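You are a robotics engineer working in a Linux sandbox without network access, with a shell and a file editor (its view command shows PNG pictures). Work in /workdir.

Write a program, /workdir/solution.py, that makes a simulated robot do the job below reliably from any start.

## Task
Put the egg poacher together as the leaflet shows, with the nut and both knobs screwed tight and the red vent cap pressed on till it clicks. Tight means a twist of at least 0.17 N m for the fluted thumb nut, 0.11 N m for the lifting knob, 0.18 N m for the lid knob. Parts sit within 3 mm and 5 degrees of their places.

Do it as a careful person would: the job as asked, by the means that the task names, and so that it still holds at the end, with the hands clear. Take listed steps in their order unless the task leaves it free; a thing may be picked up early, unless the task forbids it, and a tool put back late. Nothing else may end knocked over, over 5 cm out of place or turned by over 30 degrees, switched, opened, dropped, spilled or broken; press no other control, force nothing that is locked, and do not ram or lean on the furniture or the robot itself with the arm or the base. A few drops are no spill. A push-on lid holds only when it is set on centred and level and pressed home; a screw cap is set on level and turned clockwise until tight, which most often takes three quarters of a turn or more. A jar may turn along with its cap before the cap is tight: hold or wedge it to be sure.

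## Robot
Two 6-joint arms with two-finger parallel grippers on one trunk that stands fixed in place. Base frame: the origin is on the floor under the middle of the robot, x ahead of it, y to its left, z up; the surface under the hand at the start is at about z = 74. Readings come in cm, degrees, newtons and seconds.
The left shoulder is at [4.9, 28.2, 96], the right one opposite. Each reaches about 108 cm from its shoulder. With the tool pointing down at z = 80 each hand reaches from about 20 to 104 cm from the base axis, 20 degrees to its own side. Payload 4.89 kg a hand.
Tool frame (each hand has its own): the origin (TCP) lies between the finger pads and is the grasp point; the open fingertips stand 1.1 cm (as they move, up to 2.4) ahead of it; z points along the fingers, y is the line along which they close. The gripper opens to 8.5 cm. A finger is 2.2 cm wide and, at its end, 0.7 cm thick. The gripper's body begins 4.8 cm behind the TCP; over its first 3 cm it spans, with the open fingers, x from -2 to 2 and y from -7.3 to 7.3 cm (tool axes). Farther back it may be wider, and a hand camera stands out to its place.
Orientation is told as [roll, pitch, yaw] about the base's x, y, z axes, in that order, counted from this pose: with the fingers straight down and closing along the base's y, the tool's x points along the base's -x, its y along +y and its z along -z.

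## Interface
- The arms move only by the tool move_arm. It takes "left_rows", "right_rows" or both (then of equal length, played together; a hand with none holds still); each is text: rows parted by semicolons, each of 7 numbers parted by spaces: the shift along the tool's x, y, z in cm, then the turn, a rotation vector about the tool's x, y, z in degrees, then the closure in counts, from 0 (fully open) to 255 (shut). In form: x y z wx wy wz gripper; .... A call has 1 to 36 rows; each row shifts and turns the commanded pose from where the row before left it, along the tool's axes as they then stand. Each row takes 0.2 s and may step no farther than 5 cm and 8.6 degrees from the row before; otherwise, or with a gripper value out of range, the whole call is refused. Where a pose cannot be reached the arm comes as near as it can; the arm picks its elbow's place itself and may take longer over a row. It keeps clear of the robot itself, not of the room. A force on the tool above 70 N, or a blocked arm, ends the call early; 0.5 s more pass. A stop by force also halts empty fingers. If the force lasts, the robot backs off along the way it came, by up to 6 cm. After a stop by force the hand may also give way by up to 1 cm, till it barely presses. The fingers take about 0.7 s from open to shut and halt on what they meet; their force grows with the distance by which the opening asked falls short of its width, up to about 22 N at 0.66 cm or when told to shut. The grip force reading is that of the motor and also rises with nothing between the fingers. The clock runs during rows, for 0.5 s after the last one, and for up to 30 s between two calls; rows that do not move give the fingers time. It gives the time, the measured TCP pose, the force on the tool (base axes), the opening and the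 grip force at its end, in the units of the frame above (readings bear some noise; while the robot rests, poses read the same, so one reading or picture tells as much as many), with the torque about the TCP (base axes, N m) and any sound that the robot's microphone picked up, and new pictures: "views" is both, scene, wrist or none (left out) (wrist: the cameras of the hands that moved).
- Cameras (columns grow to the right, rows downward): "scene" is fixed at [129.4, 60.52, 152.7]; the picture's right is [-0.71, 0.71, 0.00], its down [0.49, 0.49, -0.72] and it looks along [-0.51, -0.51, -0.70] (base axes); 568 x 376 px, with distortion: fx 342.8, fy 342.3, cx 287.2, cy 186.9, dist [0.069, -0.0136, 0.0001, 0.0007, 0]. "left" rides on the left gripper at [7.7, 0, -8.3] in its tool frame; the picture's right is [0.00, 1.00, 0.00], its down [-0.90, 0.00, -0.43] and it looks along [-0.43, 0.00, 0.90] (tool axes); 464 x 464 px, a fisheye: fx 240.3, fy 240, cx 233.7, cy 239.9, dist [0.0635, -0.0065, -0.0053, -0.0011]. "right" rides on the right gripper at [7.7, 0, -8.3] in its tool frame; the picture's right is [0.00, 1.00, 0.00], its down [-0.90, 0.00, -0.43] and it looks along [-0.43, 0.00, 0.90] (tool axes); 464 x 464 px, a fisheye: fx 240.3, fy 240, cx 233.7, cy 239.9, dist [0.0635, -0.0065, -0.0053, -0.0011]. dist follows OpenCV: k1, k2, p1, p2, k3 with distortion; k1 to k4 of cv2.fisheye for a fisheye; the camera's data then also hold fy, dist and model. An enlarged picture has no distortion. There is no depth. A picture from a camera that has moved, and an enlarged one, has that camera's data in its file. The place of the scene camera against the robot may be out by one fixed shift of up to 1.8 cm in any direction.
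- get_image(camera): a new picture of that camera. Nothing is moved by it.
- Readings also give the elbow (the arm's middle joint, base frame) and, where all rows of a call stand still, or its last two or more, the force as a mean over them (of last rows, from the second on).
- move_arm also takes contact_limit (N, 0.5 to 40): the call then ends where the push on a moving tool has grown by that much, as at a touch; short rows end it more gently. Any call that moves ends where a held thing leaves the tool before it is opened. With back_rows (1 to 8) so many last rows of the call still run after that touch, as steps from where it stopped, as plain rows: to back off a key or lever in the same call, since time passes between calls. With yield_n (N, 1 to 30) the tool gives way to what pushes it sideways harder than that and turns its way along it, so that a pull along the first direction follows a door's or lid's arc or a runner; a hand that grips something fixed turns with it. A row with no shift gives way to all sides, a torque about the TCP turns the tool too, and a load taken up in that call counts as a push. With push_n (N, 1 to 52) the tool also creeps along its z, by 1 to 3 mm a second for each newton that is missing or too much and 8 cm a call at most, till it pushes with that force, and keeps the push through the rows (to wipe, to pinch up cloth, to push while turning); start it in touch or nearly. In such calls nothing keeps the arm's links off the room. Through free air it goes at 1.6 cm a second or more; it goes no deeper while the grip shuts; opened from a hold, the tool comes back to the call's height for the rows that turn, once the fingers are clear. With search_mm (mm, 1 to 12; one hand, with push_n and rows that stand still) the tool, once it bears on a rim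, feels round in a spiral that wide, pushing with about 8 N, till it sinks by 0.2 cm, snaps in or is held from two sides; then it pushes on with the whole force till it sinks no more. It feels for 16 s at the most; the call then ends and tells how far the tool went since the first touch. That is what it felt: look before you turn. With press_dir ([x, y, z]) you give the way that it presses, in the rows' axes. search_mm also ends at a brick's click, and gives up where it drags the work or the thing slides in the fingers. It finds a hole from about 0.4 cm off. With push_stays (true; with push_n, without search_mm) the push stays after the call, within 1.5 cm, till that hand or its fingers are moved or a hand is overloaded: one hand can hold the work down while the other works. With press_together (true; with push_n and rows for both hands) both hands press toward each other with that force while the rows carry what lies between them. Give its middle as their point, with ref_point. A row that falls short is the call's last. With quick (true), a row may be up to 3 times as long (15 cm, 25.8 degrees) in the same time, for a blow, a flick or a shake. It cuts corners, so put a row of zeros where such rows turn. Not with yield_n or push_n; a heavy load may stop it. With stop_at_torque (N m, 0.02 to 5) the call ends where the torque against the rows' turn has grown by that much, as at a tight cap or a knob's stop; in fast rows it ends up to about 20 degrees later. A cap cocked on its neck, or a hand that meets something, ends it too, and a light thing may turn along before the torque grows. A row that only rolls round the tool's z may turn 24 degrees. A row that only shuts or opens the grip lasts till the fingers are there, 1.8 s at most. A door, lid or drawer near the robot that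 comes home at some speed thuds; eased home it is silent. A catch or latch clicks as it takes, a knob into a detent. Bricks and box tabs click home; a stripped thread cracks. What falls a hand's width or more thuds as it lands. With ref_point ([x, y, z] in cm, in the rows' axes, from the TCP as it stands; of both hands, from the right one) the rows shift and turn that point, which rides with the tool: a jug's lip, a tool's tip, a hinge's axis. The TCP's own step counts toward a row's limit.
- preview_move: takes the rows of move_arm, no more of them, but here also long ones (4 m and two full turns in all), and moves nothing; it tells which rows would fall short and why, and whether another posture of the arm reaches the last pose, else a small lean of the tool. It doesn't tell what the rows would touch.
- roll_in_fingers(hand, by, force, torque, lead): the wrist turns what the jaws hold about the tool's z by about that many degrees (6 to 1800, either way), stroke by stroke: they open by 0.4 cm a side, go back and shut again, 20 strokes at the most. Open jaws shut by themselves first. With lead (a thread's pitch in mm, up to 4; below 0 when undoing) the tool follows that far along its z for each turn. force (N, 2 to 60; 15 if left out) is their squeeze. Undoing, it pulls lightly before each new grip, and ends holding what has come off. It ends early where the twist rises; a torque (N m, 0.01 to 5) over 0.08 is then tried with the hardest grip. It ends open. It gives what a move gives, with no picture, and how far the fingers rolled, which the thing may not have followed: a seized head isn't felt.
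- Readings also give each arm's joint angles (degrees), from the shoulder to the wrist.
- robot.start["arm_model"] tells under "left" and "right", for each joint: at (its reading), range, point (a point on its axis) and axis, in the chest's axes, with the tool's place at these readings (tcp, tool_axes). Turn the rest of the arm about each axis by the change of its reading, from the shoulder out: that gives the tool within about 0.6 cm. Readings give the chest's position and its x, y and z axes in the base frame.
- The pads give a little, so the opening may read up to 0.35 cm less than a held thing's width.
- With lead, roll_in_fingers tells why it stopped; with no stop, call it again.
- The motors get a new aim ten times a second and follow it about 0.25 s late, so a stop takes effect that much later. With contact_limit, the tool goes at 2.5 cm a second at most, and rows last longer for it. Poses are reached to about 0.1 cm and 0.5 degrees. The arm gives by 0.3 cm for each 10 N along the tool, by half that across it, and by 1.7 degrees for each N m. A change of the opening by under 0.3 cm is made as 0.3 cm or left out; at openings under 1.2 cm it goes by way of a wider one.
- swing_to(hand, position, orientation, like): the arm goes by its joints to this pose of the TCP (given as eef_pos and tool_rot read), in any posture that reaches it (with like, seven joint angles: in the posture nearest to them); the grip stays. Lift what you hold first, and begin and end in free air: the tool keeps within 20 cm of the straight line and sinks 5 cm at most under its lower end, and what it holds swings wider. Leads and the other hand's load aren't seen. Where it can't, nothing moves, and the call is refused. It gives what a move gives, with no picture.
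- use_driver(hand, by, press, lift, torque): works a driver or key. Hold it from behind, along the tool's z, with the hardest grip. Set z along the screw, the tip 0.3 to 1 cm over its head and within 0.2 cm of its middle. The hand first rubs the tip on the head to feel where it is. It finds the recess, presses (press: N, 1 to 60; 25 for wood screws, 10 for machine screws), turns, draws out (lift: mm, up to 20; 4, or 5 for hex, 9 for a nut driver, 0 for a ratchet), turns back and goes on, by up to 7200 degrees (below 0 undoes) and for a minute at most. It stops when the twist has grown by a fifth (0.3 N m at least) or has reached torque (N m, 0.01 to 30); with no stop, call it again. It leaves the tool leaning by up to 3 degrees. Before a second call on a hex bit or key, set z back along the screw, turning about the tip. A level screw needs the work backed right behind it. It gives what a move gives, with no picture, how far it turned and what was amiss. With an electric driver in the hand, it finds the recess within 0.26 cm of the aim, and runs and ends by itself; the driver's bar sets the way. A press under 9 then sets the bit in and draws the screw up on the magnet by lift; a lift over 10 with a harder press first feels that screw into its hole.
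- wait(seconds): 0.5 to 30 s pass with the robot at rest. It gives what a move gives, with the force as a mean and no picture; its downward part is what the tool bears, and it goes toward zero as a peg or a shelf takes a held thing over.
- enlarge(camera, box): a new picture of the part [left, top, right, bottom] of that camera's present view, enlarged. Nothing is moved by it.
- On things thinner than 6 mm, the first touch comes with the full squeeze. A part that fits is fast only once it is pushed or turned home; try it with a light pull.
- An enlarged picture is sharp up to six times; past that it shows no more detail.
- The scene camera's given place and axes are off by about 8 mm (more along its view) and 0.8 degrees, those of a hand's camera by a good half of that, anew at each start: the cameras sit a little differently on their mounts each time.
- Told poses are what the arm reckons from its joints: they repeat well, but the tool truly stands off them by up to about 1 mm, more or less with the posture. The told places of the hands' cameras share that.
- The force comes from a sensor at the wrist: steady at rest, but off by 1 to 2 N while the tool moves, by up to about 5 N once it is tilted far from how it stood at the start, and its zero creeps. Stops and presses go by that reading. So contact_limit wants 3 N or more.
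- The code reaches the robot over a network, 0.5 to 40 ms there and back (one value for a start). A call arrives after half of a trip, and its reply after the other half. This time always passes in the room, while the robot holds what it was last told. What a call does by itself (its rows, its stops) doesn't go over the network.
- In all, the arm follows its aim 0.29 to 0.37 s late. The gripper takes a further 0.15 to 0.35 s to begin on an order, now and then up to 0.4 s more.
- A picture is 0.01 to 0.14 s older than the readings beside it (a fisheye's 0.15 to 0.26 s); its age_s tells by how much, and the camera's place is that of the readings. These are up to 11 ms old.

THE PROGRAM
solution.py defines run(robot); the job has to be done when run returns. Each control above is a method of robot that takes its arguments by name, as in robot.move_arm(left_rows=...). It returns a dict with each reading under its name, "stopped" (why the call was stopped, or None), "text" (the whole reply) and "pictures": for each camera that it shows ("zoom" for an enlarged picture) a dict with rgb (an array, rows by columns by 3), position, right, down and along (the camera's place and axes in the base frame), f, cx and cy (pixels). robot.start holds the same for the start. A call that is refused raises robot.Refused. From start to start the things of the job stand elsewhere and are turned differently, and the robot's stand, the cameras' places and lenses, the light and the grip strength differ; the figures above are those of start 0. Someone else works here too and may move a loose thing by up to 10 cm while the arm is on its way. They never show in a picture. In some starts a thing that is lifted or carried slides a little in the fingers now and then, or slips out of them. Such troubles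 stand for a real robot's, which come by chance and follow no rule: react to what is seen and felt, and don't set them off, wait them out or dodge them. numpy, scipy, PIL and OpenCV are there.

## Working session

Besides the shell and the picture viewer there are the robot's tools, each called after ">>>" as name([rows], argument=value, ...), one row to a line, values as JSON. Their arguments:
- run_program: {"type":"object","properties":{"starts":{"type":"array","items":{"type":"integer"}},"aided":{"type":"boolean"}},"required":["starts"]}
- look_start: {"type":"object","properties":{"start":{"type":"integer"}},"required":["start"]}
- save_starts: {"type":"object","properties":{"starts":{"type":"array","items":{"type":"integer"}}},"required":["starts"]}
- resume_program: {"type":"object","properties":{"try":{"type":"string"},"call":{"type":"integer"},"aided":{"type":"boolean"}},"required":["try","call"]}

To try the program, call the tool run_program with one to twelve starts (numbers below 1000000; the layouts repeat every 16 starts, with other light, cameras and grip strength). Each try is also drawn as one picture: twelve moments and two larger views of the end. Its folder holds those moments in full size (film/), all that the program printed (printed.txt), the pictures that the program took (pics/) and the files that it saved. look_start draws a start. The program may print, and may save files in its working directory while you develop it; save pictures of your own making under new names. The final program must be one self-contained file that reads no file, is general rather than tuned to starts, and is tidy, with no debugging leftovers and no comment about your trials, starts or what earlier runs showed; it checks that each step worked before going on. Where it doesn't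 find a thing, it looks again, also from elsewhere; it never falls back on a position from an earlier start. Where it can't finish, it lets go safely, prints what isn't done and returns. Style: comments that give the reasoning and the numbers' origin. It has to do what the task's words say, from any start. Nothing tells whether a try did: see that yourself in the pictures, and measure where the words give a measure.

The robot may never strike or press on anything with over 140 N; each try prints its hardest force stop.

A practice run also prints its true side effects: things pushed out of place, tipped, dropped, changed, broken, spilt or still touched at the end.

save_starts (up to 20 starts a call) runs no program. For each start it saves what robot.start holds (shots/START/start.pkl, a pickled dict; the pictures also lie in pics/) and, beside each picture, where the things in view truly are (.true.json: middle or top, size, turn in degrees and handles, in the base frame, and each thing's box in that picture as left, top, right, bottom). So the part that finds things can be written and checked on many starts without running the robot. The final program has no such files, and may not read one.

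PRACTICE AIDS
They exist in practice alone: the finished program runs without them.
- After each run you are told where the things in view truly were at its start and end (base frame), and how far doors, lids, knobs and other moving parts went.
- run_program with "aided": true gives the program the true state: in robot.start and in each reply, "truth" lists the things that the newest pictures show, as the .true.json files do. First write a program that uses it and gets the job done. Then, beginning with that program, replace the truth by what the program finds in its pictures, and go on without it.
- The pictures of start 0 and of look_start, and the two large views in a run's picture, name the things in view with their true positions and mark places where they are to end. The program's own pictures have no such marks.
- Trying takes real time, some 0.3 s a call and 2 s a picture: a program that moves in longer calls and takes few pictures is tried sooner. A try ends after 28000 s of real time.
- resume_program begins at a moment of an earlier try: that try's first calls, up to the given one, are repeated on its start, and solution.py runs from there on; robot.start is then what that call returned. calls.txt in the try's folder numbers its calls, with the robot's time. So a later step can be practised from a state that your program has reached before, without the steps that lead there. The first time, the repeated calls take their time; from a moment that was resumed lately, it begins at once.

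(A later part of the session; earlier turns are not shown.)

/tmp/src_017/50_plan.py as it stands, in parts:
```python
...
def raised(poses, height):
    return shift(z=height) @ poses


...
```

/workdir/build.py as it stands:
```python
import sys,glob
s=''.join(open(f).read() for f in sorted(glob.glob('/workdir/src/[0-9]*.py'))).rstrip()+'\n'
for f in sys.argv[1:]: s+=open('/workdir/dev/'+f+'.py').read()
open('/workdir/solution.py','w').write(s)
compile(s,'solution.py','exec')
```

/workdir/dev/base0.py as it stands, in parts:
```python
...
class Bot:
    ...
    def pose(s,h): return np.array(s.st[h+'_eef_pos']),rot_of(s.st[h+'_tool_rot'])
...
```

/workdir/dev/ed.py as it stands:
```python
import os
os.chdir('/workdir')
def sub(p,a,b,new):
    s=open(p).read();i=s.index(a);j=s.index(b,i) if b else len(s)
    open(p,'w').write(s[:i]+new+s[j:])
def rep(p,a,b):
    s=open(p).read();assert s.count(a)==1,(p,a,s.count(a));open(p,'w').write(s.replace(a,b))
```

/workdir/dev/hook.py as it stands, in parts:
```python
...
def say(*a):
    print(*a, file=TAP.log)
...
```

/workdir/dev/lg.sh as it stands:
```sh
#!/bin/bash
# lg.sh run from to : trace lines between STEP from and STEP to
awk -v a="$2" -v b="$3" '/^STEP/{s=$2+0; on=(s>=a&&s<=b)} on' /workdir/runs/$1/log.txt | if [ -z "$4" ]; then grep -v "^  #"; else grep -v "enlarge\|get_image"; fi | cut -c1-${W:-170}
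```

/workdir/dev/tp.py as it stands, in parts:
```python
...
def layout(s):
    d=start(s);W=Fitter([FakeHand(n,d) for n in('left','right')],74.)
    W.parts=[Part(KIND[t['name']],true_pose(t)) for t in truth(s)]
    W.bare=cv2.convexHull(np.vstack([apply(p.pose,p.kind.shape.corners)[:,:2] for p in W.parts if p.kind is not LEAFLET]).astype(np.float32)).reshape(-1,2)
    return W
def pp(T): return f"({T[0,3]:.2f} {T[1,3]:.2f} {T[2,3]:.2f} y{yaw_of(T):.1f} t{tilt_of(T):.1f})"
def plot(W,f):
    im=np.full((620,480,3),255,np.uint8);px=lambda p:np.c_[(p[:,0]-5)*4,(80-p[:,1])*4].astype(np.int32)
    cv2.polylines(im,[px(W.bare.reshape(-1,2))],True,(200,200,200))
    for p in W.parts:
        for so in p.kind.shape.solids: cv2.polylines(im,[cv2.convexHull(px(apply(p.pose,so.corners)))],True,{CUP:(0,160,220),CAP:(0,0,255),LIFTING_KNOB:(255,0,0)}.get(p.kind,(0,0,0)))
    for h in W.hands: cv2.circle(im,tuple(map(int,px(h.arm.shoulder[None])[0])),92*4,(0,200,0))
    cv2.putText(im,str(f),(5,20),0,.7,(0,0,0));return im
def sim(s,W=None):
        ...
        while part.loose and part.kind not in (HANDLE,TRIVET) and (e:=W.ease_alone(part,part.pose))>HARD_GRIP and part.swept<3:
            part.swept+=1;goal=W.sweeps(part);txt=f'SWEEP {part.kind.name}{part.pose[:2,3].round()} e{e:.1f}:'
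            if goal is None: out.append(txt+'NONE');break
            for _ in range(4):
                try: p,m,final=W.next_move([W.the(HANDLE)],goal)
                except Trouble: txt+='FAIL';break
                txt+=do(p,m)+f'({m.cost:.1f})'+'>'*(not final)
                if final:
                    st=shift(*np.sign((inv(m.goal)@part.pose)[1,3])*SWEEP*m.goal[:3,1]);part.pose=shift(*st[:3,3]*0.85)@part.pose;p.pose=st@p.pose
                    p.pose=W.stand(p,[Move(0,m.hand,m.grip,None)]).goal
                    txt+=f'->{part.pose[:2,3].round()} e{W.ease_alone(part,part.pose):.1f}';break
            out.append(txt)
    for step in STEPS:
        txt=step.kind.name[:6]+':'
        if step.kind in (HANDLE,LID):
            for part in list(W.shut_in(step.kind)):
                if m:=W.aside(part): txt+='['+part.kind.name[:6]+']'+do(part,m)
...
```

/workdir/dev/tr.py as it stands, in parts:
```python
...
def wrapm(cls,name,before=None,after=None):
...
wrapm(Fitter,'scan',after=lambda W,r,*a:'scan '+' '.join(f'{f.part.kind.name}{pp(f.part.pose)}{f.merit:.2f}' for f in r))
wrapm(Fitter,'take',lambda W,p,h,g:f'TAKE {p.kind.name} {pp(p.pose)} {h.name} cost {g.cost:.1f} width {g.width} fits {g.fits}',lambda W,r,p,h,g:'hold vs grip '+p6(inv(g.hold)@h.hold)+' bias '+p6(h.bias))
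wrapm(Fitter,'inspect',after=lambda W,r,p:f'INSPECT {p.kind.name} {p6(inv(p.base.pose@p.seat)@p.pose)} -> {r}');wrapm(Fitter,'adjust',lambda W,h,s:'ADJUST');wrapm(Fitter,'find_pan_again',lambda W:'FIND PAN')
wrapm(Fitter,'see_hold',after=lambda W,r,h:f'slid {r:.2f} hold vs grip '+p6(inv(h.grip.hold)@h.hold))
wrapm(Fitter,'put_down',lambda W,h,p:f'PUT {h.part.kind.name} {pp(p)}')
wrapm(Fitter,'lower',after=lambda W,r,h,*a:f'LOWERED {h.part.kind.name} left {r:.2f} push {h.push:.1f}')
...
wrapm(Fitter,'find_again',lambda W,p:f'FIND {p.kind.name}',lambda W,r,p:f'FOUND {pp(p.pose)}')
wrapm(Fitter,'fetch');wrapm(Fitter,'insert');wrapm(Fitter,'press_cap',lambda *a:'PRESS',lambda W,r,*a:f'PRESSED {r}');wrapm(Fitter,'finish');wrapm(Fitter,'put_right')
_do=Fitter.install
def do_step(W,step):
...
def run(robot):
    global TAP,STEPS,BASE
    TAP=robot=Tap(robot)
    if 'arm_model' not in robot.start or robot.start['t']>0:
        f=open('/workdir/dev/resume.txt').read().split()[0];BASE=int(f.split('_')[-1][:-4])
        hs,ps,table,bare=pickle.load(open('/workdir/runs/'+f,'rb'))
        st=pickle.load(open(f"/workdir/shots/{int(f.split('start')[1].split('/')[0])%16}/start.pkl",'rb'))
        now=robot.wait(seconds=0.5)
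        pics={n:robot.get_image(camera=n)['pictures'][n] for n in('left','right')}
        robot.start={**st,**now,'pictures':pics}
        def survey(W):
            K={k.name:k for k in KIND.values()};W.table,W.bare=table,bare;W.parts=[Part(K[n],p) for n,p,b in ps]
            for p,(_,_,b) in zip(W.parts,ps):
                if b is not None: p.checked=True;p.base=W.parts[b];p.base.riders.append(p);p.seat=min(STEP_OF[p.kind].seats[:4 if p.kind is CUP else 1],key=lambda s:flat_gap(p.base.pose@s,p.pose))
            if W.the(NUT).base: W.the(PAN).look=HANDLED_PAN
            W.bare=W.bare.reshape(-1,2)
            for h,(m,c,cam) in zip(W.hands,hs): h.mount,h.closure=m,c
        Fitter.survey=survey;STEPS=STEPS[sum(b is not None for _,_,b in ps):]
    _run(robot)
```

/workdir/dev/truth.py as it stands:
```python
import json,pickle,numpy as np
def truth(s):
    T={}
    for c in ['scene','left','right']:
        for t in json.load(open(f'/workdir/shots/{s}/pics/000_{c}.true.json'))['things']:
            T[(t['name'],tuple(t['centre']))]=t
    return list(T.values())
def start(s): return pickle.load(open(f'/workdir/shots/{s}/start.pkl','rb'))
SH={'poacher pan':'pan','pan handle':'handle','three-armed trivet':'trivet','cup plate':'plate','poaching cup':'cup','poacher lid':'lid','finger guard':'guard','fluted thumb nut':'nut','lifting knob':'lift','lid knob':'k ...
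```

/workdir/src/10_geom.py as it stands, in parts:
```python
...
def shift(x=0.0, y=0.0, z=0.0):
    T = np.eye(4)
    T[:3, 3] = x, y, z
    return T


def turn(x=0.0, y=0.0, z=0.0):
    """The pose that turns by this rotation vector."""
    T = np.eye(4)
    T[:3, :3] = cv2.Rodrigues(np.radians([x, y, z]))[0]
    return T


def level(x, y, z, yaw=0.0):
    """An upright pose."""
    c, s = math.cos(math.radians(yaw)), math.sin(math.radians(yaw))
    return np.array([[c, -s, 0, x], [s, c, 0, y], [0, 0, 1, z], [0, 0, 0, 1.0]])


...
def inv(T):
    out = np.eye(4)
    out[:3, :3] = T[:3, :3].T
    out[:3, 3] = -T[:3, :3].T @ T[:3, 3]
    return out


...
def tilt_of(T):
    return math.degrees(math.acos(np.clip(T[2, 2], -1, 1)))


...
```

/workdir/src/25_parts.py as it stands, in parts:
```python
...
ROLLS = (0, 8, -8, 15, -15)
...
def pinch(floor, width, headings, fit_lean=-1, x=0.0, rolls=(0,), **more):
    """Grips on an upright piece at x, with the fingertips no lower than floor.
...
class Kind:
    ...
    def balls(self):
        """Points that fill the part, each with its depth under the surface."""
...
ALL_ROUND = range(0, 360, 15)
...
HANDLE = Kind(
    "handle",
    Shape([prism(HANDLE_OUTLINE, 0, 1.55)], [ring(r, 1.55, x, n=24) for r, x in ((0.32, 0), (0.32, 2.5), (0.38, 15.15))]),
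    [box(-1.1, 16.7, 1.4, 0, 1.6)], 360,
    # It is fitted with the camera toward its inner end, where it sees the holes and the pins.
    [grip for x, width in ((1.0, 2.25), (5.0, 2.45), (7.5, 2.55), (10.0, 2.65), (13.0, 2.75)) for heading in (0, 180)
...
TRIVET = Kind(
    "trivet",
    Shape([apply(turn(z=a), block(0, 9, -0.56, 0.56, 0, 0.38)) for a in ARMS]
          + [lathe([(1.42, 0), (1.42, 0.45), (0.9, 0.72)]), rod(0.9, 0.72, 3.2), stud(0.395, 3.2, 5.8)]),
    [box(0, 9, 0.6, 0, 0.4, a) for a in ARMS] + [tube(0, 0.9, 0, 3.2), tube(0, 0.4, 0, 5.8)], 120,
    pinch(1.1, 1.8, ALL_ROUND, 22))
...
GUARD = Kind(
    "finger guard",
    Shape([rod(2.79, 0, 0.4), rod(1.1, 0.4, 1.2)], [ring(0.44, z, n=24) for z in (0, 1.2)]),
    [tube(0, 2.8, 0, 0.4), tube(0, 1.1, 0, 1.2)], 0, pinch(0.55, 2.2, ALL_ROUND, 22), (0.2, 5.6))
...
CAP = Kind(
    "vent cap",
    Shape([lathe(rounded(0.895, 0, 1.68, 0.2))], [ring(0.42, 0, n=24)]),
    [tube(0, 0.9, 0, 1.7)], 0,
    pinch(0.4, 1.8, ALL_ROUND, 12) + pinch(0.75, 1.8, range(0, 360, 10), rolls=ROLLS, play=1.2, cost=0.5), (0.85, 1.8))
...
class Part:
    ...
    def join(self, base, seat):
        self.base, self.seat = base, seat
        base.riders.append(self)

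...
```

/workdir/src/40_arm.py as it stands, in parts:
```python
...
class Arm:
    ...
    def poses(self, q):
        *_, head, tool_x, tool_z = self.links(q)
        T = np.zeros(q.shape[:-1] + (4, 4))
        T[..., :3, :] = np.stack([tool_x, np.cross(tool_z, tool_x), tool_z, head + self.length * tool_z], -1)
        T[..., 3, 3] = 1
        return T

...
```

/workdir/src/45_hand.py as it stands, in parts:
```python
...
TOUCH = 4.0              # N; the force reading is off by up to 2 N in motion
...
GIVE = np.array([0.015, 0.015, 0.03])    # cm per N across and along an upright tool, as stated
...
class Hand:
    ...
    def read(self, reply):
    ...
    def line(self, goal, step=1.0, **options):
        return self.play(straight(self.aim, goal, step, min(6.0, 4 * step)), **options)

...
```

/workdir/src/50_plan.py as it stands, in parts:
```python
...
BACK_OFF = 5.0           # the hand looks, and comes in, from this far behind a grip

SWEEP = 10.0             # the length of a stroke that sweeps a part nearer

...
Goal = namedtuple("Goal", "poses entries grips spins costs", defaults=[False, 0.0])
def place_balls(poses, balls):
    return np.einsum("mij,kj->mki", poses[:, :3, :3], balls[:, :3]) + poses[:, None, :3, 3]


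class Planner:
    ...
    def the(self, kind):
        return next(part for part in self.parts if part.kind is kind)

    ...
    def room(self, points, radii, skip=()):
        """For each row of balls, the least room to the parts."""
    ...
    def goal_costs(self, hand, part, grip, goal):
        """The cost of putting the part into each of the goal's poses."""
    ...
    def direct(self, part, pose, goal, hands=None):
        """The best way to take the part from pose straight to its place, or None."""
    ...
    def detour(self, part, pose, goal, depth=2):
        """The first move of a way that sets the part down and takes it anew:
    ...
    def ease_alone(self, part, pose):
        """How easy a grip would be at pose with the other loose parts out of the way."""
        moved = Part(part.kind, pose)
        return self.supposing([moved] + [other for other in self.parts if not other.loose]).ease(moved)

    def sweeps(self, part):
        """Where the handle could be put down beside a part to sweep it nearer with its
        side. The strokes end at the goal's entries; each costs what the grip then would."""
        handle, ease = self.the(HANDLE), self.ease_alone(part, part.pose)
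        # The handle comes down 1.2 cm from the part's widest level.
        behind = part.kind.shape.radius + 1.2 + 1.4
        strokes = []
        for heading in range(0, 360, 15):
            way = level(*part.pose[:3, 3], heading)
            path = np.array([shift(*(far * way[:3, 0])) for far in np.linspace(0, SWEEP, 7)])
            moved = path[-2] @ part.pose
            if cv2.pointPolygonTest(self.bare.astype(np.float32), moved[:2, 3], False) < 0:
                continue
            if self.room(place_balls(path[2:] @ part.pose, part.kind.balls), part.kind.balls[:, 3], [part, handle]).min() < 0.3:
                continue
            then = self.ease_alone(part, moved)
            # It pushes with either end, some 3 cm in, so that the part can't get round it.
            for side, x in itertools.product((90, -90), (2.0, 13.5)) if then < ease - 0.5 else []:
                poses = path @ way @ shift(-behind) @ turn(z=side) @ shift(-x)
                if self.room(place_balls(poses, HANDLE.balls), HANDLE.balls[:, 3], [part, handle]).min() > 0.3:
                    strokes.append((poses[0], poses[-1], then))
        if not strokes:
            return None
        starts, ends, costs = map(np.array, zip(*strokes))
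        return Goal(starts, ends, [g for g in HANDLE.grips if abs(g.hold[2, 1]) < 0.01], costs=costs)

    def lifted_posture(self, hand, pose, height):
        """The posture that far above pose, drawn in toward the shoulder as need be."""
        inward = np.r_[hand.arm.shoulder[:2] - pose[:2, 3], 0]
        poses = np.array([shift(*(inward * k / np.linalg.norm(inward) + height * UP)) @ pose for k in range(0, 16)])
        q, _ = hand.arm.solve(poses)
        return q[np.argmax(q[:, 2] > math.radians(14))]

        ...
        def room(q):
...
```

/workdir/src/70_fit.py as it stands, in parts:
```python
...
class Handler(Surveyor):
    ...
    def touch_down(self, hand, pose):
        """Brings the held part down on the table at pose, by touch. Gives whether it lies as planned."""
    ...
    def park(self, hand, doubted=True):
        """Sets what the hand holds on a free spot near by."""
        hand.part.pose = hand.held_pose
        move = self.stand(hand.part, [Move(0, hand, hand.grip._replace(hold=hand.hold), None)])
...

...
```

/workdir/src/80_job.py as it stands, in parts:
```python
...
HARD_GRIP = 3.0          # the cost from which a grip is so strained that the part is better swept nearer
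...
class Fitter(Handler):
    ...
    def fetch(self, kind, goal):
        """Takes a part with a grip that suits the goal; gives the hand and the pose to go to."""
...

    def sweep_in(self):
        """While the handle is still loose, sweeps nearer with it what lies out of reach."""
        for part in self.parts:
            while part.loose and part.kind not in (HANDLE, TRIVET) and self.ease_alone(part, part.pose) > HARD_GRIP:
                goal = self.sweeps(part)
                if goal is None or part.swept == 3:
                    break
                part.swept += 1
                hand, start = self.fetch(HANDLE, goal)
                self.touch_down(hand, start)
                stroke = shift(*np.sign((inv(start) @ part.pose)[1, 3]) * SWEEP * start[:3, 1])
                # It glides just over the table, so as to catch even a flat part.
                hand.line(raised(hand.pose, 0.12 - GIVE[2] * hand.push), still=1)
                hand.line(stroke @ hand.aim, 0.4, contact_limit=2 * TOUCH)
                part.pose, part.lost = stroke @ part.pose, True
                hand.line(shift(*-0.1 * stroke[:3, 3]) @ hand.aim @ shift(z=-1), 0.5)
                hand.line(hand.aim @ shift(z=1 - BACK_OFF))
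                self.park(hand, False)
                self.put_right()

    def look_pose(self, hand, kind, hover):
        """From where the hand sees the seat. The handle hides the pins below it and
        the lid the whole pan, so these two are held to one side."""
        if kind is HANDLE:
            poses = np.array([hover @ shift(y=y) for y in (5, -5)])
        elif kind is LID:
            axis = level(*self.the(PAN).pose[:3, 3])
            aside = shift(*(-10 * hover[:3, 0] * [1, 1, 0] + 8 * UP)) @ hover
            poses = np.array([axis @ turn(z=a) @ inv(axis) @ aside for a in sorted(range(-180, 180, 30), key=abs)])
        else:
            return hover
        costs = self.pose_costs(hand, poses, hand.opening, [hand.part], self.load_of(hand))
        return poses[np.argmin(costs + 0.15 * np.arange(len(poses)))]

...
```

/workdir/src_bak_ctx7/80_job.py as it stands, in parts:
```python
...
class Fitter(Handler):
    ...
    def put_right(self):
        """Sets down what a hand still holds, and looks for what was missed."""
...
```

```bash
cd /workdir/dev; cat > e6.py <<'E'
from tp import *
ims=[]
for s,k in((10,GUARD),(9,CAP)):
    W=layout(s);part=W.the(k);ims.append(plot(W,s))
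    for heading in range(0,360,15):
        way = level(*part.pose[:3, 3], heading)
        path = np.array([shift(*(far * way[:3, 0])) for far in np.linspace(0, SWEEP, 7)]);moved = path[-2] @ part.pose
        ins=cv2.pointPolygonTest(W.bare.astype(np.float32), moved[:2, 3], False)
        r=W.room(place_balls(path[2:] @ part.pose, part.kind.balls), part.kind.balls[:, 3], [part, W.the(HANDLE)]).min()
        if ins>=0: print(heading,round(r,1),round(W.ease_alone(part,moved),1),end='; ')
    g=W.sweeps(part);print()
    for i in range(len(g.poses)):
        gi=g._replace(poses=g.poses[i:i+1],entries=g.entries[i:i+1],costs=0)
        print(pp(g.poses[i]),g.costs[i].round(1),[min(W.goal_costs(h,W.the(HANDLE),gr,gi)[0]+gr.cost for gr in g.grips).round(1) for h in W.hands])
cv2.imwrite('/workdir/pics/m.png',np.hstack(ims))
E
python3 e6.py
```

```text
45 9.0 inf; 60 9.0 inf; 75 9.0 1.5; 90 8.3 0.9; 105 7.4 0.7; 120 5.6 0.5; 135 3.0 0.4; 150 0.6 0.3; 165 -0.2 inf; 180 -0.3 3.0; 195 -0.2 2.1; 210 0.1 0.3; 225 2.4 0.4; 240 4.1 0.5; 255 3.6 0.7; 270 4.3 0.9; 285 5.8 1.4; 300 9.0 3.2; 
(107.24 -8.60 74.00 y165.0 t0.0) 1.5 [np.float64(inf), np.float64(inf)]
(92.27 -4.59 74.00 y-15.0 t0.0) 1.5 [np.float64(inf), np.float64(inf)]
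(109.10 -5.29 74.00 y180.0 t0.0) 0.9 [np.float64(inf), np.float64(inf)]
(93.60 -5.29 74.00 y-0.0 t0.0) 0.9 [np.float64(inf), np.float64(inf)]
(110.04 -1.61 74.00 y-165.0 t0.0) 0.7 [np.float64(inf), np.float64(inf)]
(95.06 -5.62 74.00 y15.0 t0.0) 0.7 [np.float64(inf), np.float64(inf)]
(109.99 2.18 74.00 y-150.0 t0.0) 0.5 [np.float64(inf), np.float64(inf)]
(96.56 -5.57 74.00 y30.0 t0.0) 0.5 [np.float64(inf), np.float64(inf)]
(108.96 5.83 74.00 y-135.0 t0.0) 0.4 [np.float64(inf), np.float64(inf)]
(98.00 -5.13 74.00 y45.0 t0.0) 0.4 [np.float64(inf), np.float64(inf)]
(101.27 -0.86 74.00 y-120.0 t0.0) 0.3 [np.float64(inf), np.float64(inf)]
(107.02 9.10 74.00 y-120.0 t0.0) 0.3 [np.float64(inf), np.float64(inf)]
(99.27 -4.33 74.00 y60.0 t0.0) 0.3 [np.float64(inf), np.float64(inf)]
(93.52 -14.29 74.00 y60.0 t0.0) 0.3 [np.float64(inf), np.float64(inf)]
(98.00 5.33 74.00 y-45.0 t0.0) 0.4 [np.float64(inf), np.float64(inf)]
(108.96 -5.63 74.00 y135.0 t0.0) 0.4 [np.float64(inf), np.float64(inf)]
(96.56 5.77 74.00 y-30.0 t0.0) 0.5 [np.float64(inf), np.float64(inf)]
(109.99 -1.98 74.00 y150.0 t0.0) 0.5 [np.float64(inf), np.float64(inf)]
(95.06 5.82 74.00 y-15.0 t0.0) 0.7 [np.float64(inf), np.float64(inf)]
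(110.04 1.81 74.00 y165.0 t0.0) 0.7 [np.float64(inf), np.float64(inf)]
(93.60 5.49 74.00 y-0.0 t0.0) 0.9 [np.float64(inf), np.float64(inf)]
(109.10 5.49 74.00 y180.0 t0.0) 0.9 [np.float64(inf), np.float64(inf)]
(92.27 4.79 74.00 y15.0 t0.0) 1.4 [np.float64(inf), np.float64(inf)]
(107.24 8.80 74.00 y-165.0 t0.0) 1.4 [np.float64(inf), np.float64(inf)]
(91.17 3.77 74.00 y30.0 t0.0) 3.2 [np.float64(inf), np.float64(inf)]
(104.60 11.52 74.00 y-150.0 t0.0) 3.2 [np.float64(inf), np.float64(inf)]
75 7.4 4.4; 90 6.6 1.9; 105 5.2 1.4; 120 2.9 1.7; 135 0.3 inf; 150 -0.5 3.5; 165 -0.6 3.2; 180 -0.6 3.8; 195 -0.6 3.6; 210 1.1 3.8; 225 3.7 1.7; 240 5.8 1.2; 255 6.8 1.2; 
(113.24 0.13 74.00 y165.0 t0.0) 4.4 [np.float64(inf), np.float64(inf)]
(98.26 4.14 74.00 y-15.0 t0.0) 4.4 [np.float64(inf), np.float64(inf)]
(114.60 3.50 74.00 y180.0 t0.0) 1.9 [np.float64(inf), np.float64(inf)]
(99.10 3.51 74.00 y-0.0 t0.0) 1.9 [np.float64(inf), np.float64(inf)]
(115.04 7.12 74.00 y-165.0 t0.0) 1.4 [np.float64(inf), np.float64(inf)]
(100.07 3.11 74.00 y15.0 t0.0) 1.4 [np.float64(inf), np.float64(inf)]
(114.54 10.72 74.00 y-150.0 t0.0) 1.7 [np.float64(inf), np.float64(inf)]
(101.12 2.97 74.00 y30.0 t0.0) 1.7 [np.float64(inf), np.float64(inf)]
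(102.16 10.89 74.00 y-45.0 t0.0) 1.7 [np.float64(inf), np.float64(inf)]
(113.12 -0.07 74.00 y135.0 t0.0) 1.7 [np.float64(inf), np.float64(inf)]
(101.12 11.03 74.00 y-30.0 t0.0) 1.2 [np.float64(inf), np.float64(inf)]
(114.54 3.28 74.00 y150.0 t0.0) 1.2 [np.float64(inf), np.float64(inf)]
(100.07 10.89 74.00 y-15.0 t0.0) 1.2 [np.float64(inf), np.float64(inf)]
(115.04 6.88 74.00 y165.0 t0.0) 1.2 [np.float64(inf), np.float64(inf)]
```

View /workdir/pics/m.png

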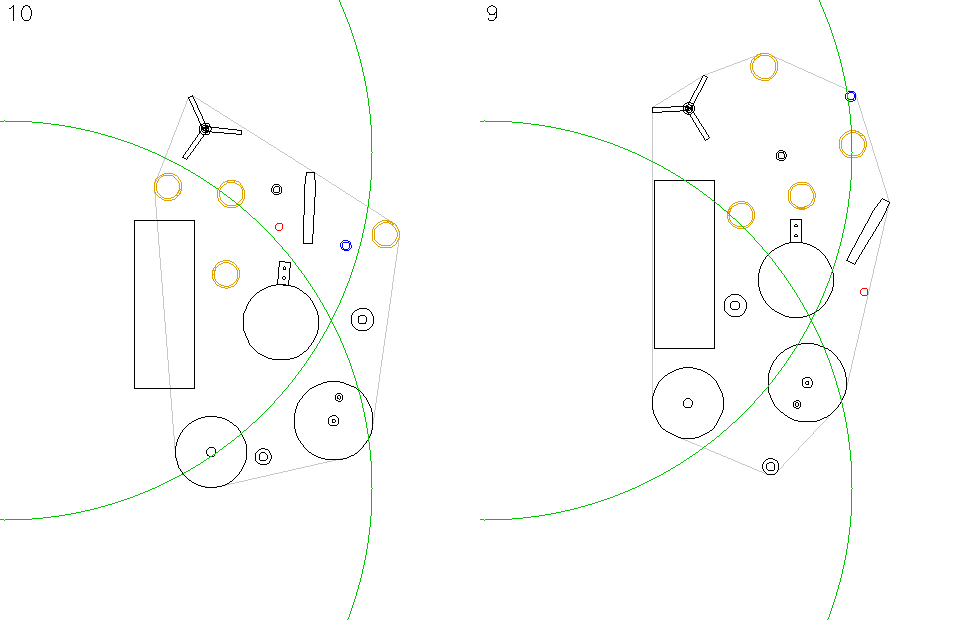

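```bash
cd /workdir; python3 - <<'E'
exec(open('/workdir/dev/ed.py').read())
sub('src/50_plan.py','    def sweeps(','    def lifted_posture','''    def sweeps(self, part):
        """The strokes with the handle that would push a part to where it is easier to grip, as a
        goal: they begin at its poses and end at its entries, and cost what the grip then would."""
        handle, ease = self.the(HANDLE), self.ease_alone(part, part.pose)
        # The handle pushes with a side, 3 cm from either end, or less surely with an end.
        faces = [(turn(z=90 * side) @ shift(-x, 1.3 * side), 0) for side in (1, -1) for x in (2.0, 13.5)]
        faces += [(shift(-16.7), 0.7), (turn(z=180) @ shift(1.1), 0.7)]
        strokes = []
        for heading in range(0, 360, 15):
            way = level(*part.pose[:3, 3], heading)
            path = np.array([shift(*(far * way[:3, 0])) for far in np.linspace(0, SWEEP, 7)])
            moved = path[-2] @ part.pose
            room = self.room(place_balls(path[2:] @ part.pose, part.kind.balls), part.kind.balls[:, 3], [part, handle])
            if room.min() < 0.3 or cv2.pointPolygonTest(self.bare.astype(np.float32), moved[:2, 3], False) < 0:
                continue
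            then = self.ease_alone(part, moved)
            for face, cost in faces if then < ease - 0.5 else []:
                poses = path @ way @ shift(-part.kind.shape.radius - 1.2) @ face
                if self.room(place_balls(poses, HANDLE.balls), HANDLE.balls[:, 3], [part, handle]).min() > 0.3:
                    strokes.append((poses[0], poses[-1], then + cost))
        if strokes:
            starts, ends, costs = map(np.array, zip(*strokes))
            goal = Goal(starts, ends, [g for g in HANDLE.grips if abs(g.hold[2, 1]) < 0.01], costs=costs)
            if self.direct(handle, handle.pose, goal) or self.detour(handle, handle.pose, goal):
                return goal
        return None

''')
sub('src/80_job.py','    def sweep_in(','    def look_pose','''    def sweep_in(self):
        """While the handle is still loose, pushes into reach with it what lies too far off."""
        for part in self.parts:
            while (part.loose and part.kind not in (HANDLE, TRIVET) and part.swept < 3
                   and self.ease_alone(part, part.pose) > HARD_GRIP and (goal := self.sweeps(part))):
                part.swept += 1
                hand, start = self.fetch(HANDLE, goal)
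                stroke = goal.entries[abs(goal.poses - start).sum((1, 2)).argmin()] @ inv(start)
                self.touch_down(hand, start)
                # It glides just over the table, so as to catch even a flat part.
                hand.line(raised(hand.pose, 0.12 - GIVE[2] * hand.push), still=1)
                hand.line(stroke @ hand.aim, 0.4, contact_limit=2 * TOUCH)
                part.pose, part.lost = stroke @ part.pose, True
                hand.line(shift(*-0.15 * stroke[:3, 3]) @ raised(hand.aim, 0.3), 0.5)
                hand.line(hand.aim @ shift(z=-BACK_OFF))
                self.park(hand, False)
                self.put_right()

''')
rep('dev/tp.py',"st=shift(*np.sign((inv(m.goal)@part.pose)[1,3])*SWEEP*m.goal[:3,1])","st=goal.entries[abs(goal.poses - m.goal).sum((1, 2)).argmin()] @ inv(m.goal)")
E
cd dev; (timeout 560 python3 tp.py 6 7 > /tmp/a.txt 2>&1 & timeout 560 python3 tp.py 9 10 0 > /tmp/b.txt 2>&1; wait); cat /tmp/a.txt /tmp/b.txt
```

```text
6 SWEEP vent cap[99. -6.] einf:L2.1(2.9)->[ 92. -11.] e0.4 cup:L0.5 cup:L0.7 vent c:R0.2 17s
7 SWEEP cup[109.  30.] e5.2:L1.1(5.2)->[107.  22.] e2.6 SWEEP lifting knob[107.  48.] einf:L1.3(2.8)->[103.  41.] e1.1 liftin:L1.1>L cup:L0.7 cup:L1.0>L0.7 cup:L2.4(7.9)>L0.5 lid:R0.7 vent c:L0.9>L0.2 24s
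9 SWEEP vent cap[101.   7.] e5.8:NONE handle:[cup]LL2.3(6.4)>L plate:L0.2 liftin:L0.5>L cup:L0.7 cup:L0.9 lid:[vent c]R3.5R0.5 vent c:L0.2 18s
10 SWEEP finger guard[96.  0.] einf:L0.9(5.1)->[100.  -7.] e3.2 SWEEP finger guard[100.  -7.] e3.2:NONE cup:L1.6>L finger:R1.8>R vent c:L1.3>L 23s
0 SWEEP lifting knob[100.  10.] e3.5:L1.6(3.6)->[94.  4.] e1.5 liftin:L0.9>L cup:L0.7 cup:L0.9>L lid:R0.5 vent c:L0.2 13s
```

```bash
cd /workdir; python3 - <<'E'
exec(open('/workdir/dev/ed.py').read())
p='src/50_plan.py'
rep(p,'''        for heading in range(0, 360, 15):
            way = level(*part.pose[:3, 3], heading)
            path = np.array([shift(*(far * way[:3, 0])) for far in np.linspace(0, SWEEP, 7)])
            moved = path[-2] @ part.pose
''','''        for heading, length in itertools.product(range(0, 360, 15), (6, 8.5, 11)):
            way = level(*part.pose[:3, 3], heading)
            path = np.array([shift(*(far * way[:3, 0])) for far in np.linspace(0, length, 7)])
            moved = shift(*(length - SWEEP_GAP) * way[:3, 0]) @ part.pose
''')
rep(p,'shift(-part.kind.shape.radius - 1.2)','shift(-part.kind.shape.radius - SWEEP_GAP)')
rep(p,'SWEEP = 10.0             # the length of a stroke that sweeps a part nearer','SWEEP_GAP = 1.0          # the handle comes down this far from a part that it is to push')
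rep('src/80_job.py','''                stroke = goal.entries[abs(goal.poses - start).sum((1, 2)).argmin()] @ inv(start)
''','''                stroke = goal.entries[self.goal_costs(hand, hand.part, hand.grip, goal).argmin()] @ inv(start)
''')
rep('dev/tp.py',"goal.entries[abs(goal.poses - m.goal).sum((1, 2)).argmin()]","goal.entries[W.goal_costs(m.hand,p,m.grip,goal).argmin()]")
E
cd dev; cat > e6.py <<'E'
from tp import *
W=layout(10);part=W.the(GUARD)
for grips in (GUARD.grips,pinch(0.55, 2.2, ALL_ROUND, 22,rolls=ROLLS),pinch(0.15, 5.6, ALL_ROUND, 22)):
    GUARD.grips=grips
    for y in (9,6,3,0,-3,-6,-9): print(y,[round(float(W.ease_alone(part,level(x,y,74))),1) for x in (93,96,99)])
    print()
E
python3 e6.py > /tmp/c.txt & timeout 560 python3 tp.py 9 10 6; wait; cat /tmp/c.txt
```

```text
9 SWEEP vent cap[101.   7.] e5.8:L2.3(11.0)>R1.9(5.3)->[97. 10.] e3.1 SWEEP vent cap[97. 10.] e3.1:L2.1(7.4)->[99.  3.] e2.3 handle:[cup]LL plate:L0.2 liftin:L0.5>L cup:L0.7 cup:L0.9 lid:R0.5 vent c:R1.8>L0.2 25s
10 SWEEP finger guard[96.  0.] einf:L1.1(2.2)->[91. -2.] e0.7 cup:L1.6>L finger:R0.9 vent c:L1.3>L 14s
6 SWEEP vent cap[99. -6.] einf:L1.9(2.9)->[ 93. -10.] e0.5 cup:L0.5 cup:L0.7 vent c:R0.5 15s
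9 [0.5, 1.0, 2.4]
6 [0.7, 1.2, inf]
3 [1.0, 1.6, inf]
0 [1.2, inf, inf]
-3 [1.0, 1.8, inf]
-6 [0.7, 1.2, 3.3]
-9 [0.5, 0.9, 1.6]

9 [0.5, 1.0, 2.4]
6 [0.7, 1.2, inf]
3 [1.0, 1.6, inf]
0 [1.2, inf, inf]
-3 [1.0, 1.8, inf]
-6 [0.7, 1.2, 3.3]
-9 [0.5, 0.9, 1.6]

9 [0.7, 1.1, inf]
6 [0.7, 1.3, inf]
3 [1.4, 3.0, inf]
0 [2.4, inf, inf]
-3 [1.4, 3.0, inf]
-6 [0.7, 1.3, inf]
-9 [0.7, 1.1, 1.9]
```

```bash
cd /workdir; python3 - <<'E'
exec(open('/workdir/dev/ed.py').read())
p='dev/tr.py'
rep(p,"lambda W,h,p:f'PUT {h.part.kind.name} {pp(p)}')","lambda W,h,p,*a:f'PUT {h.part.kind.name} {pp(p)} {h.name} lean {180-tilt_of(p@h.hold):.0f}')")
rep(p,"f'TAKE {p.kind.name} {pp(p.pose)} {h.name} cost","f'TAKE {p.kind.name} {pp(p.pose)} {h.name} lean {180-tilt_of(p.pose@g.hold):.0f} cost")
rep(p,"p.checked=True;","p.checked=p.fast=True;")
rep(p,";STEPS=STEPS[sum(b is not None for _,_,b in ps):]","")
rep(p,"lambda W,r,*a:f'PRESSED {r}')","lambda W,r,c:f'PRESSED {c.fast}')")
rep(p,"_do=Fitter.install","""wrapm(Fitter,'clues',after=lambda W,r,v,p:'CLUES '+' '.join(pp(x) for x in r))
wrapm(Fitter,'examine',lambda W,p,v,s:'EXAMINE '+' '.join(pp(x) for x in s[:4]),lambda W,r,p,*a:f'EXAMINED {r} {pp(p.pose)} fallen {p.fallen}')
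wrapm(Fitter,'sweeps',lambda W,p:f'SWEEPS {p.kind.name} {pp(p.pose)}',lambda W,r,p:f'strokes {r and len(r.poses)}')
wrapm(Fitter,'stand',after=lambda W,r,p,t:f'STAND {len(t)} takes, cost {r.cost:.1f} {pp(r.goal)}')
wrapm(Fitter,'unscrew',lambda *a:'UNSCREW');wrapm(Fitter,'install');wrapm(Fitter,'clear_hands',lambda W:'CLEAR')
_ev=evidence
def evidence(shape,views,pose):
    r=_ev(shape,views,pose);say(f'    ev {pp(pose)} {r:.0f}');return r
_do=Fitter.install""")
open('dev/x8.py','w').write('''
def assemble(W,_a=Fitter.assemble):
    global STEPS
    STEPS=STEPS[:2];_a(W)
Fitter.assemble=assemble
''')
E
python3 build.py hook tr x8
```

```text
(no output)
```

>>> run_program(starts=[6,10])

```text
start 6: the program ran to its end; ended at 2972 s after 1080 calls; force stops 0; side effects: none; picture: runs/022_start6/film.png
truly, at the start (base frame, cm): poacher pan middle [76.2, -7.1, 77.5], turned 94.0 degrees; pan handle middle [78.9, 17.1, 74.8], turned -77.0 degrees; three-armed trivet middle [60.2, 42.8, 76.9], turned -159.0 degrees; cup plate middle [55.1, -43.0, 74.9], turned 122.0 degrees; poaching cup middle [62.0, 4.0, 76.4], turned 160.0 degrees; poaching cup middle [93.0, 23.8, 76.4], turned 44.0 degrees; poaching cup middle [64.2, 18.7, 76.4], turned -134.0 degrees; poaching cup middle [90.4, 45.8, 76.4], turned 178.0 degrees; poacher lid middle [84.6, -33.2, 77.4], turned 1.0 degrees; finger guard middle [60.6, -13.1, 74.6], turned 92.0 degrees; fluted thumb nut middle [55.5, 22.1, 75.2], turned -32.0 degrees; lifting knob middle [84.6, 37.9, 75.2], turned -179.0 degrees; lid knob middle [78.6, -49.9, 75.5], turned 25.0 degrees; vent cap middle [98.9, -6.4, 74.8], turned -90.0 degrees; leaflet middle [46.0, -5.9, 87.3], turned 90.0 degrees
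truly, at the end (base frame, cm): poacher pan middle [76.2, -7.0, 77.5], turned 93.0 degrees; pan handle middle [75.2, 9.0, 79.4], turned 94.0 degrees; three-armed trivet middle [60.2, 42.8, 76.9], turned -159.0 degrees; cup plate middle [55.1, -43.0, 74.9], turned 122.0 degrees; poaching cup middle [62.0, 4.0, 76.4], turned 160.0 degrees; poaching cup middle [93.0, 23.8, 76.4], turned 44.0 degrees; poaching cup middle [64.2, 18.7, 76.4], turned -134.0 degrees; poaching cup middle [90.4, 45.8, 76.4], turned 178.0 degrees; poacher lid middle [84.6, -33.2, 77.4], turned 1.0 degrees; finger guard middle [60.6, -13.1, 74.6], turned 92.0 degrees; fluted thumb nut middle [75.6, 3.8, 81.4], turned -53.0 degrees; lifting knob middle [84.6, 37.9, 75.2], turned -179.0 degrees; lid knob middle [78.6, -49.9, 75.5], turned 25.0 degrees; vent cap middle [68.9, -27.7, 74.8], turned -85.0 degrees; churn paddle middle [60.0, 79.0, 75.5], turned 115.0 degrees
Trying again, since the vent cap was not found again.
Trying again, since the vent cap was not found again.
Trying again, since the vent cap was not found again.
Trying again, since the vent cap was not found again.
Trying again, since the vent cap was not found again.
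Trying again, since the vent cap was not found again.
Trying again, since the vent cap was not found again.
The egg poacher is put together.

start 10: the program ran to its end; ended at 435 s after 222 calls; force stops 0; side effects: none; picture: runs/022_start10/film.png
truly, at the start (base frame, cm): poacher pan middle [75.4, 2.2, 77.5], turned 86.0 degrees; pan handle middle [82.3, 28.0, 74.8], turned 88.0 degrees; three-armed trivet middle [55.5, 49.5, 76.9], turned 25.0 degrees; cup plate middle [57.8, -33.0, 74.9], turned 88.0 degrees; poaching cup middle [61.5, 11.4, 76.4], turned 165.0 degrees; poaching cup middle [101.4, 21.4, 76.4], turned 67.0 degrees; poaching cup middle [47.0, 33.3, 76.4], turned -28.0 degrees; poaching cup middle [62.8, 31.5, 76.4], turned 92.0 degrees; poacher lid middle [88.4, -25.2, 77.4], turned 167.0 degrees; finger guard middle [95.6, 0.1, 74.6], turned -89.0 degrees; fluted thumb nut middle [74.2, 32.6, 75.2], turned 108.0 degrees; lifting knob middle [91.5, 18.6, 75.2], turned 132.0 degrees; lid knob middle [70.8, -34.2, 75.5], turned 93.0 degrees; vent cap middle [74.8, 23.3, 74.8], turned -15.0 degrees; leaflet middle [44.1, 4.0, 87.3], turned 90.0 degrees
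truly, at the end (base frame, cm): poacher pan middle [75.4, 2.2, 77.5], turned 86.0 degrees; pan handle middle [76.5, 18.2, 79.4], turned 85.0 degrees; three-armed trivet middle [55.5, 49.5, 76.9], turned 25.0 degrees; cup plate middle [57.8, -33.0, 74.9], turned 88.0 degrees; poaching cup middle [61.5, 11.4, 76.4], turned 165.0 degrees; poaching cup middle [101.4, 21.4, 76.4], turned 67.0 degrees; poaching cup middle [47.0, 33.3, 76.4], turned -28.0 degrees; poaching cup middle [62.8, 31.5, 76.4], turned 92.0 degrees; poacher lid middle [88.4, -25.2, 77.4], turned 167.0 degrees; finger guard middle [91.2, -2.8, 74.6], turned -98.0 degrees; fluted thumb nut middle [76.1, 13.0, 81.4], turned 136.0 degrees; lifting knob middle [91.5, 18.6, 75.2], turned 132.0 degrees; lid knob middle [70.8, -34.2, 75.5], turned 93.0 degrees; vent cap middle [74.8, 23.3, 74.8], turned -15.0 degrees
The egg poacher is put together.
```

```bash
cd /workdir; W=200 dev/lg.sh 022_start6 0 0 | head -70; echo; W=200 dev/lg.sh 022_start10 0 0 | head -50
```

```text
STEP 0 handle call 70 t 93.7
SWEEPS vent cap (98.82 -6.59 73.99 y-0.0 t0.0)
strokes 160 (7s)
TAKE handle (77.31 24.64 73.99 y-77.3 t0.0) left lean 32 cost 2.1 width 2.25 fits False
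see seize handle (77.29 24.59 73.99 y-77.4 t0.0) moved [0.04 -0.04 0.00 0.00 0.00 -0.12] share 0.74
see seize handle (77.31 24.48 73.99 y-76.8 t0.0) moved [0.11 -0.00 0.00 0.00 0.00 0.58] share 0.64
hold vs grip [0.09 0.01 -0.07 0.35 0.10 0.57] bias [-0.01 0.00 0.01 -0.01 0.03 0.01] (21s)
see see_hold handle (93.63 9.09 78.30 y-60.4 t0.3) moved [-0.07 0.12 0.05 0.31 0.07 -0.49] share 0.71
slid 0.16 hold vs grip [0.06 -0.10 0.01 0.35 0.02 -0.01] (1s)
LOWERED handle left 0.10 push 1.9 (7s)
STAND 1 takes, cost 3.7 (71.44 29.55 73.99 y0.1 t0.0) (0s)
PUT handle (71.44 29.55 73.99 y0.1 t0.0) left lean 32
see see_hold handle (68.76 29.56 78.33 y0.1 t0.2) moved [-0.09 -0.01 0.05 0.11 0.11 -0.17] share 0.84
slid 0.11 hold vs grip [0.01 -0.08 0.09 0.35 -0.09 -0.22] (1s)
LOWERED handle left 0.13 push 0.9 (6s)
see put_down handle (71.62 29.54 73.99 y-0.3 t0.0) moved [0.18 -0.01 0.00 0.00 0.00 -0.29] share 0.78
FIND vent cap
CLUES (92.12 -11.13 73.99 y-0.0 t0.0) (90.92 -10.83 73.99 y-0.0 t0.0) (93.02 -10.23 73.99 y-0.0 t0.0) (0s)
EXAMINE (92.42 -10.83 73.99 y-0.0 t0.0) (92.81 -10.75 74.76 y8.8 t60.0) (91.75 -11.19 74.44 y3.4 t30.0) (92.42 -10.83 75.67 y-180.0 t180.0)
    ev (92.44 -10.82 73.90 y11.7 t0.2) 173
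    ev (93.41 -10.49 73.66 y11.6 t58.6) -140
    ev (92.43 -10.83 73.90 y6.5 t0.6) 174
    ev (92.50 -10.80 75.41 y151.2 t179.1) 7
    ev (93.03 -10.17 74.59 y43.6 t90.2) -124
    ev (93.38 -10.54 74.34 y14.7 t89.4) -198
    ev (93.21 -10.52 73.41 y-10.6 t43.5) -53
    ev (92.42 -10.82 73.90 y-1.1 t0.9) 179
    ev (92.44 -10.82 73.90 y11.7 t0.2) 173
see examine vent cap (92.41 -10.81 73.99 y-1.1 t0.0) moved [-0.01 0.00 0.00 0.00 0.00 0.00] share 0.47
EXAMINED False (92.41 -10.81 73.99 y-1.1 t0.0) fallen False (14s)
EXAMINE (92.42 -10.83 73.99 y-0.0 t0.0) (92.96 -10.60 74.76 y8.8 t60.0) (91.90 -11.04 74.44 y3.4 t30.0) (92.27 -10.83 75.67 y-180.0 t180.0)
    ev (92.49 -10.83 73.89 y23.1 t2.1) 222
    ev (93.36 -10.48 74.27 y17.9 t86.6) -207
    ev (92.47 -10.82 73.89 y1.8 t0.8) 191
    ev (92.46 -10.80 75.44 y174.7 t179.1) 323
    ev (93.27 -10.52 73.32 y-13.6 t43.2) -39
    ev (93.37 -10.49 74.37 y18.3 t91.1) -162
    ev (92.45 -10.80 73.89 y0.2 t0.4) 214
    ev (93.37 -10.53 74.37 y15.1 t90.0) -203
    ev (92.49 -10.83 73.89 y23.1 t2.1) 222
see examine vent cap (92.46 -10.80 75.44 y175.4 t178.7) moved [-0.00 -0.00 -0.00 -0.46 0.09 -0.77] share 0.57
EXAMINED False (92.46 -10.80 75.44 y175.4 t178.7) fallen True (18s)
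EXAMINE (92.42 -10.83 73.99 y-0.0 t0.0) (92.96 -10.60 74.76 y8.8 t60.0) (91.90 -11.04 74.44 y3.4 t30.0) (92.42 -10.83 75.67 y-180.0 t180.0)
    ev (92.48 -10.81 73.86 y-29.5 t0.8) 323
    ev (93.38 -10.49 73.70 y13.7 t58.4) -161
    ev (92.50 -10.81 73.86 y0.4 t2.1) 303
    ev (92.47 -10.80 75.41 y179.5 t179.7) 332
    ev (93.36 -10.53 74.36 y15.7 t89.9) -205
    ev (93.16 -10.50 73.21 y3.4 t37.9) -59
    ev (92.50 -10.80 73.86 y-1.2 t2.2) 300
    ev (93.36 -10.53 74.38 y15.3 t90.2) -207
    ev (92.48 -10.81 73.86 y-29.5 t0.8) 323
see examine vent cap (92.47 -10.80 75.41 y178.9 t179.6) moved [-0.00 -0.00 -0.00 -0.05 0.11 0.57] share 0.60
EXAMINED False (92.47 -10.80 75.41 y178.9 t179.6) fallen True (20s)
EXAMINE (92.36 -10.84 73.99 y0.0 t0.0) (92.90 -10.61 74.76 y8.8 t60.0) (91.84 -11.05 74.44 y3.4 t30.0) (92.36 -10.84 75.67 y-180.0 t180.0)
    ev (92.47 -10.83 73.86 y4.0 t0.6) 288
    ev (93.38 -10.48 73.74 y16.0 t59.3) -165
    ev (92.47 -10.83 73.88 y-9.0 t1.4) 279
    ev (92.48 -10.81 75.41 y172.8 t179.0) 299
    ev (93.16 -10.35 74.63 y31.0 t89.8) -202
    ev (92.50 -10.83 73.88 y-16.6 t3.0) 207
    ev (92.47 -10.81 73.85 y3.1 t0.8) 325
    ev (92.46 -10.80 75.42 y59.2 t179.3) 261
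    ev (92.47 -10.83 73.86 y4.0 t0.6) 288
see examine vent cap (92.50 -10.86 73.99 y3.1 t0.0) moved [0.03 -0.05 0.00 0.00 0.00 0.00] share 0.53
EXAMINED False (92.50 -10.86 73.99 y3.1 t0.0) fallen False (19s)
CLUES (92.27 -11.12 73.99 y-0.0 t0.0) (91.97 -12.32 73.99 y-0.0 t0.0) (91.07 -11.42 73.99 y-0.0 t0.0) (0s)
EXAMINE (92.36 -10.84 73.99 y0.0 t0.0) (91.84 -11.20 74.44 y3.4 t30.0) (92.63 -10.40 74.76 y19.5 t60.0) (92.36 -10.84 75.67 y-180.0 t180.0)
    ev (92.47 -10.82 73.89 y8.7 t0.1) 356
    ev (92.48 -10.75 73.90 y4.3 t3.1) 253

STEP 0 handle call 67 t 93.7
SWEEPS finger guard (95.42 -0.20 74.01 y-0.0 t0.0)
strokes 154 (3s)
TAKE handle (82.00 20.00 74.01 y87.5 t0.0) left lean 27 cost 1.1 width 2.45 fits True
see seize handle (81.90 20.25 74.01 y87.4 t0.0) moved [0.25 0.11 0.00 0.00 0.00 -0.06] share 0.93
see seize handle (81.79 20.25 74.01 y87.3 t0.0) moved [-0.00 0.12 0.00 0.00 0.00 -0.18] share 0.81
hold vs grip [-0.03 -0.07 -0.03 -0.01 0.10 -0.03] bias [-0.01 -0.00 -0.00 0.00 0.15 -0.01] (18s)
see see_hold handle (91.98 16.06 78.50 y-60.0 t0.3) moved [0.02 0.01 0.01 0.03 0.07 -0.07] share 0.76
slid 0.03 hold vs grip [-0.01 -0.08 -0.04 -0.02 0.03 -0.11] (1s)
LOWERED handle left -0.03 push 1.1 (9s)
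STAND 1 takes, cost 3.0 (72.99 40.12 74.01 y-29.9 t0.0) (0s)
PUT handle (72.99 40.12 74.01 y-29.9 t0.0) left lean 27
see see_hold handle (71.03 41.20 78.37 y-30.1 t0.3) moved [0.03 -0.00 0.02 0.04 0.35 -0.08] share 0.80
slid 0.09 hold vs grip [0.03 -0.06 -0.06 -0.02 -0.32 -0.20] (1s)
LOWERED handle left -0.07 push 1.3 (9s)
see put_down handle (72.90 40.14 74.01 y-30.2 t0.0) moved [-0.05 -0.02 0.00 0.00 0.00 -0.17] share 0.83
FIND finger guard
CLUES (91.21 -2.90 74.01 y-0.0 t0.0) (81.31 -10.10 74.01 y-0.0 t0.0) (86.71 -13.10 74.01 y-0.0 t0.0) (0s)
EXAMINE (90.86 -2.90 75.21 y-180.0 t180.0) (89.67 -3.41 76.62 y27.2 t120.0) (90.25 -3.10 75.75 y-56.6 t150.0) (90.51 -3.20 75.75 y180.0 t150.0)
    ev (91.17 -2.80 74.30 y-179.8 t174.8) 268
    ev (91.24 -2.79 73.73 y32.2 t142.8) -884
    ev (91.20 -2.82 74.43 y-49.9 t178.8) 1151
    ev (91.20 -2.82 74.43 y176.7 t178.7) 1145
    ev (91.20 -2.82 74.43 y50.5 t178.8) 1176
    ev (91.20 -2.82 74.05 y-13.1 t0.6) 1417
    ev (90.99 -2.90 74.33 y89.8 t132.6) -523
    ev (91.53 -2.66 73.62 y15.6 t49.6) -1300
    ev (91.20 -2.82 74.05 y-13.1 t0.6) 1417
see examine finger guard (91.21 -2.81 74.01 y-13.1 t0.0) moved [0.01 0.01 0.00 0.00 0.00 0.00] share 0.72
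EXAMINED True (91.21 -2.81 74.01 y-13.1 t0.0) fallen False (13s)
FOUND (91.21 -2.81 74.01 y-13.1 t0.0) (25s)
TAKE handle (72.90 40.14 74.01 y-30.2 t0.0) left lean 0 cost 0.0 width 2.45 fits True
see seize handle (72.91 40.12 74.01 y-30.0 t0.0) moved [0.02 -0.02 0.00 0.00 0.00 0.16] share 0.94
see seize handle (72.92 40.14 74.01 y-29.8 t0.0) moved [0.00 0.03 0.00 0.00 0.00 0.21] share 0.85
hold vs grip [-0.00 -0.07 -0.04 -0.10 0.20 0.17] bias [0.01 -0.00 -0.03 -0.00 -0.15 -0.00] (24s)
see see_hold handle (70.92 10.96 83.11 y85.4 t0.1) moved [-0.06 0.00 0.02 0.00 0.06 -0.05] share 0.73
slid 0.07 hold vs grip [-0.06 -0.06 -0.02 -0.10 0.14 0.12] (1s)
see insert pan (74.98 -0.63 74.01 y85.5 t0.0) moved [-0.14 0.07 0.00 0.00 0.00 0.02] share 0.84
LOWERED handle left 0.02 push 1.0 (12s)
see see_hold handle (75.86 10.48 78.61 y85.3 t0.1) moved [0.02 -0.00 0.01 0.00 0.11 -0.06] share 0.79
slid 0.04 hold vs grip [-0.04 -0.05 -0.02 -0.10 0.04 0.06] (1s)
see inspect pan (75.06 -0.63 74.01 y85.5 t0.0) moved [0.01 -0.08 0.00 0.00 0.00 0.05] share 0.78
see inspect handle (76.00 10.29 78.61 y86.7 t0.0) moved [-0.14 -0.09 0.00 0.00 0.00 1.21] share 0.76
INSPECT handle [-0.14 -0.09 0.00 0.00 0.00 1.21] -> None (5s)
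```

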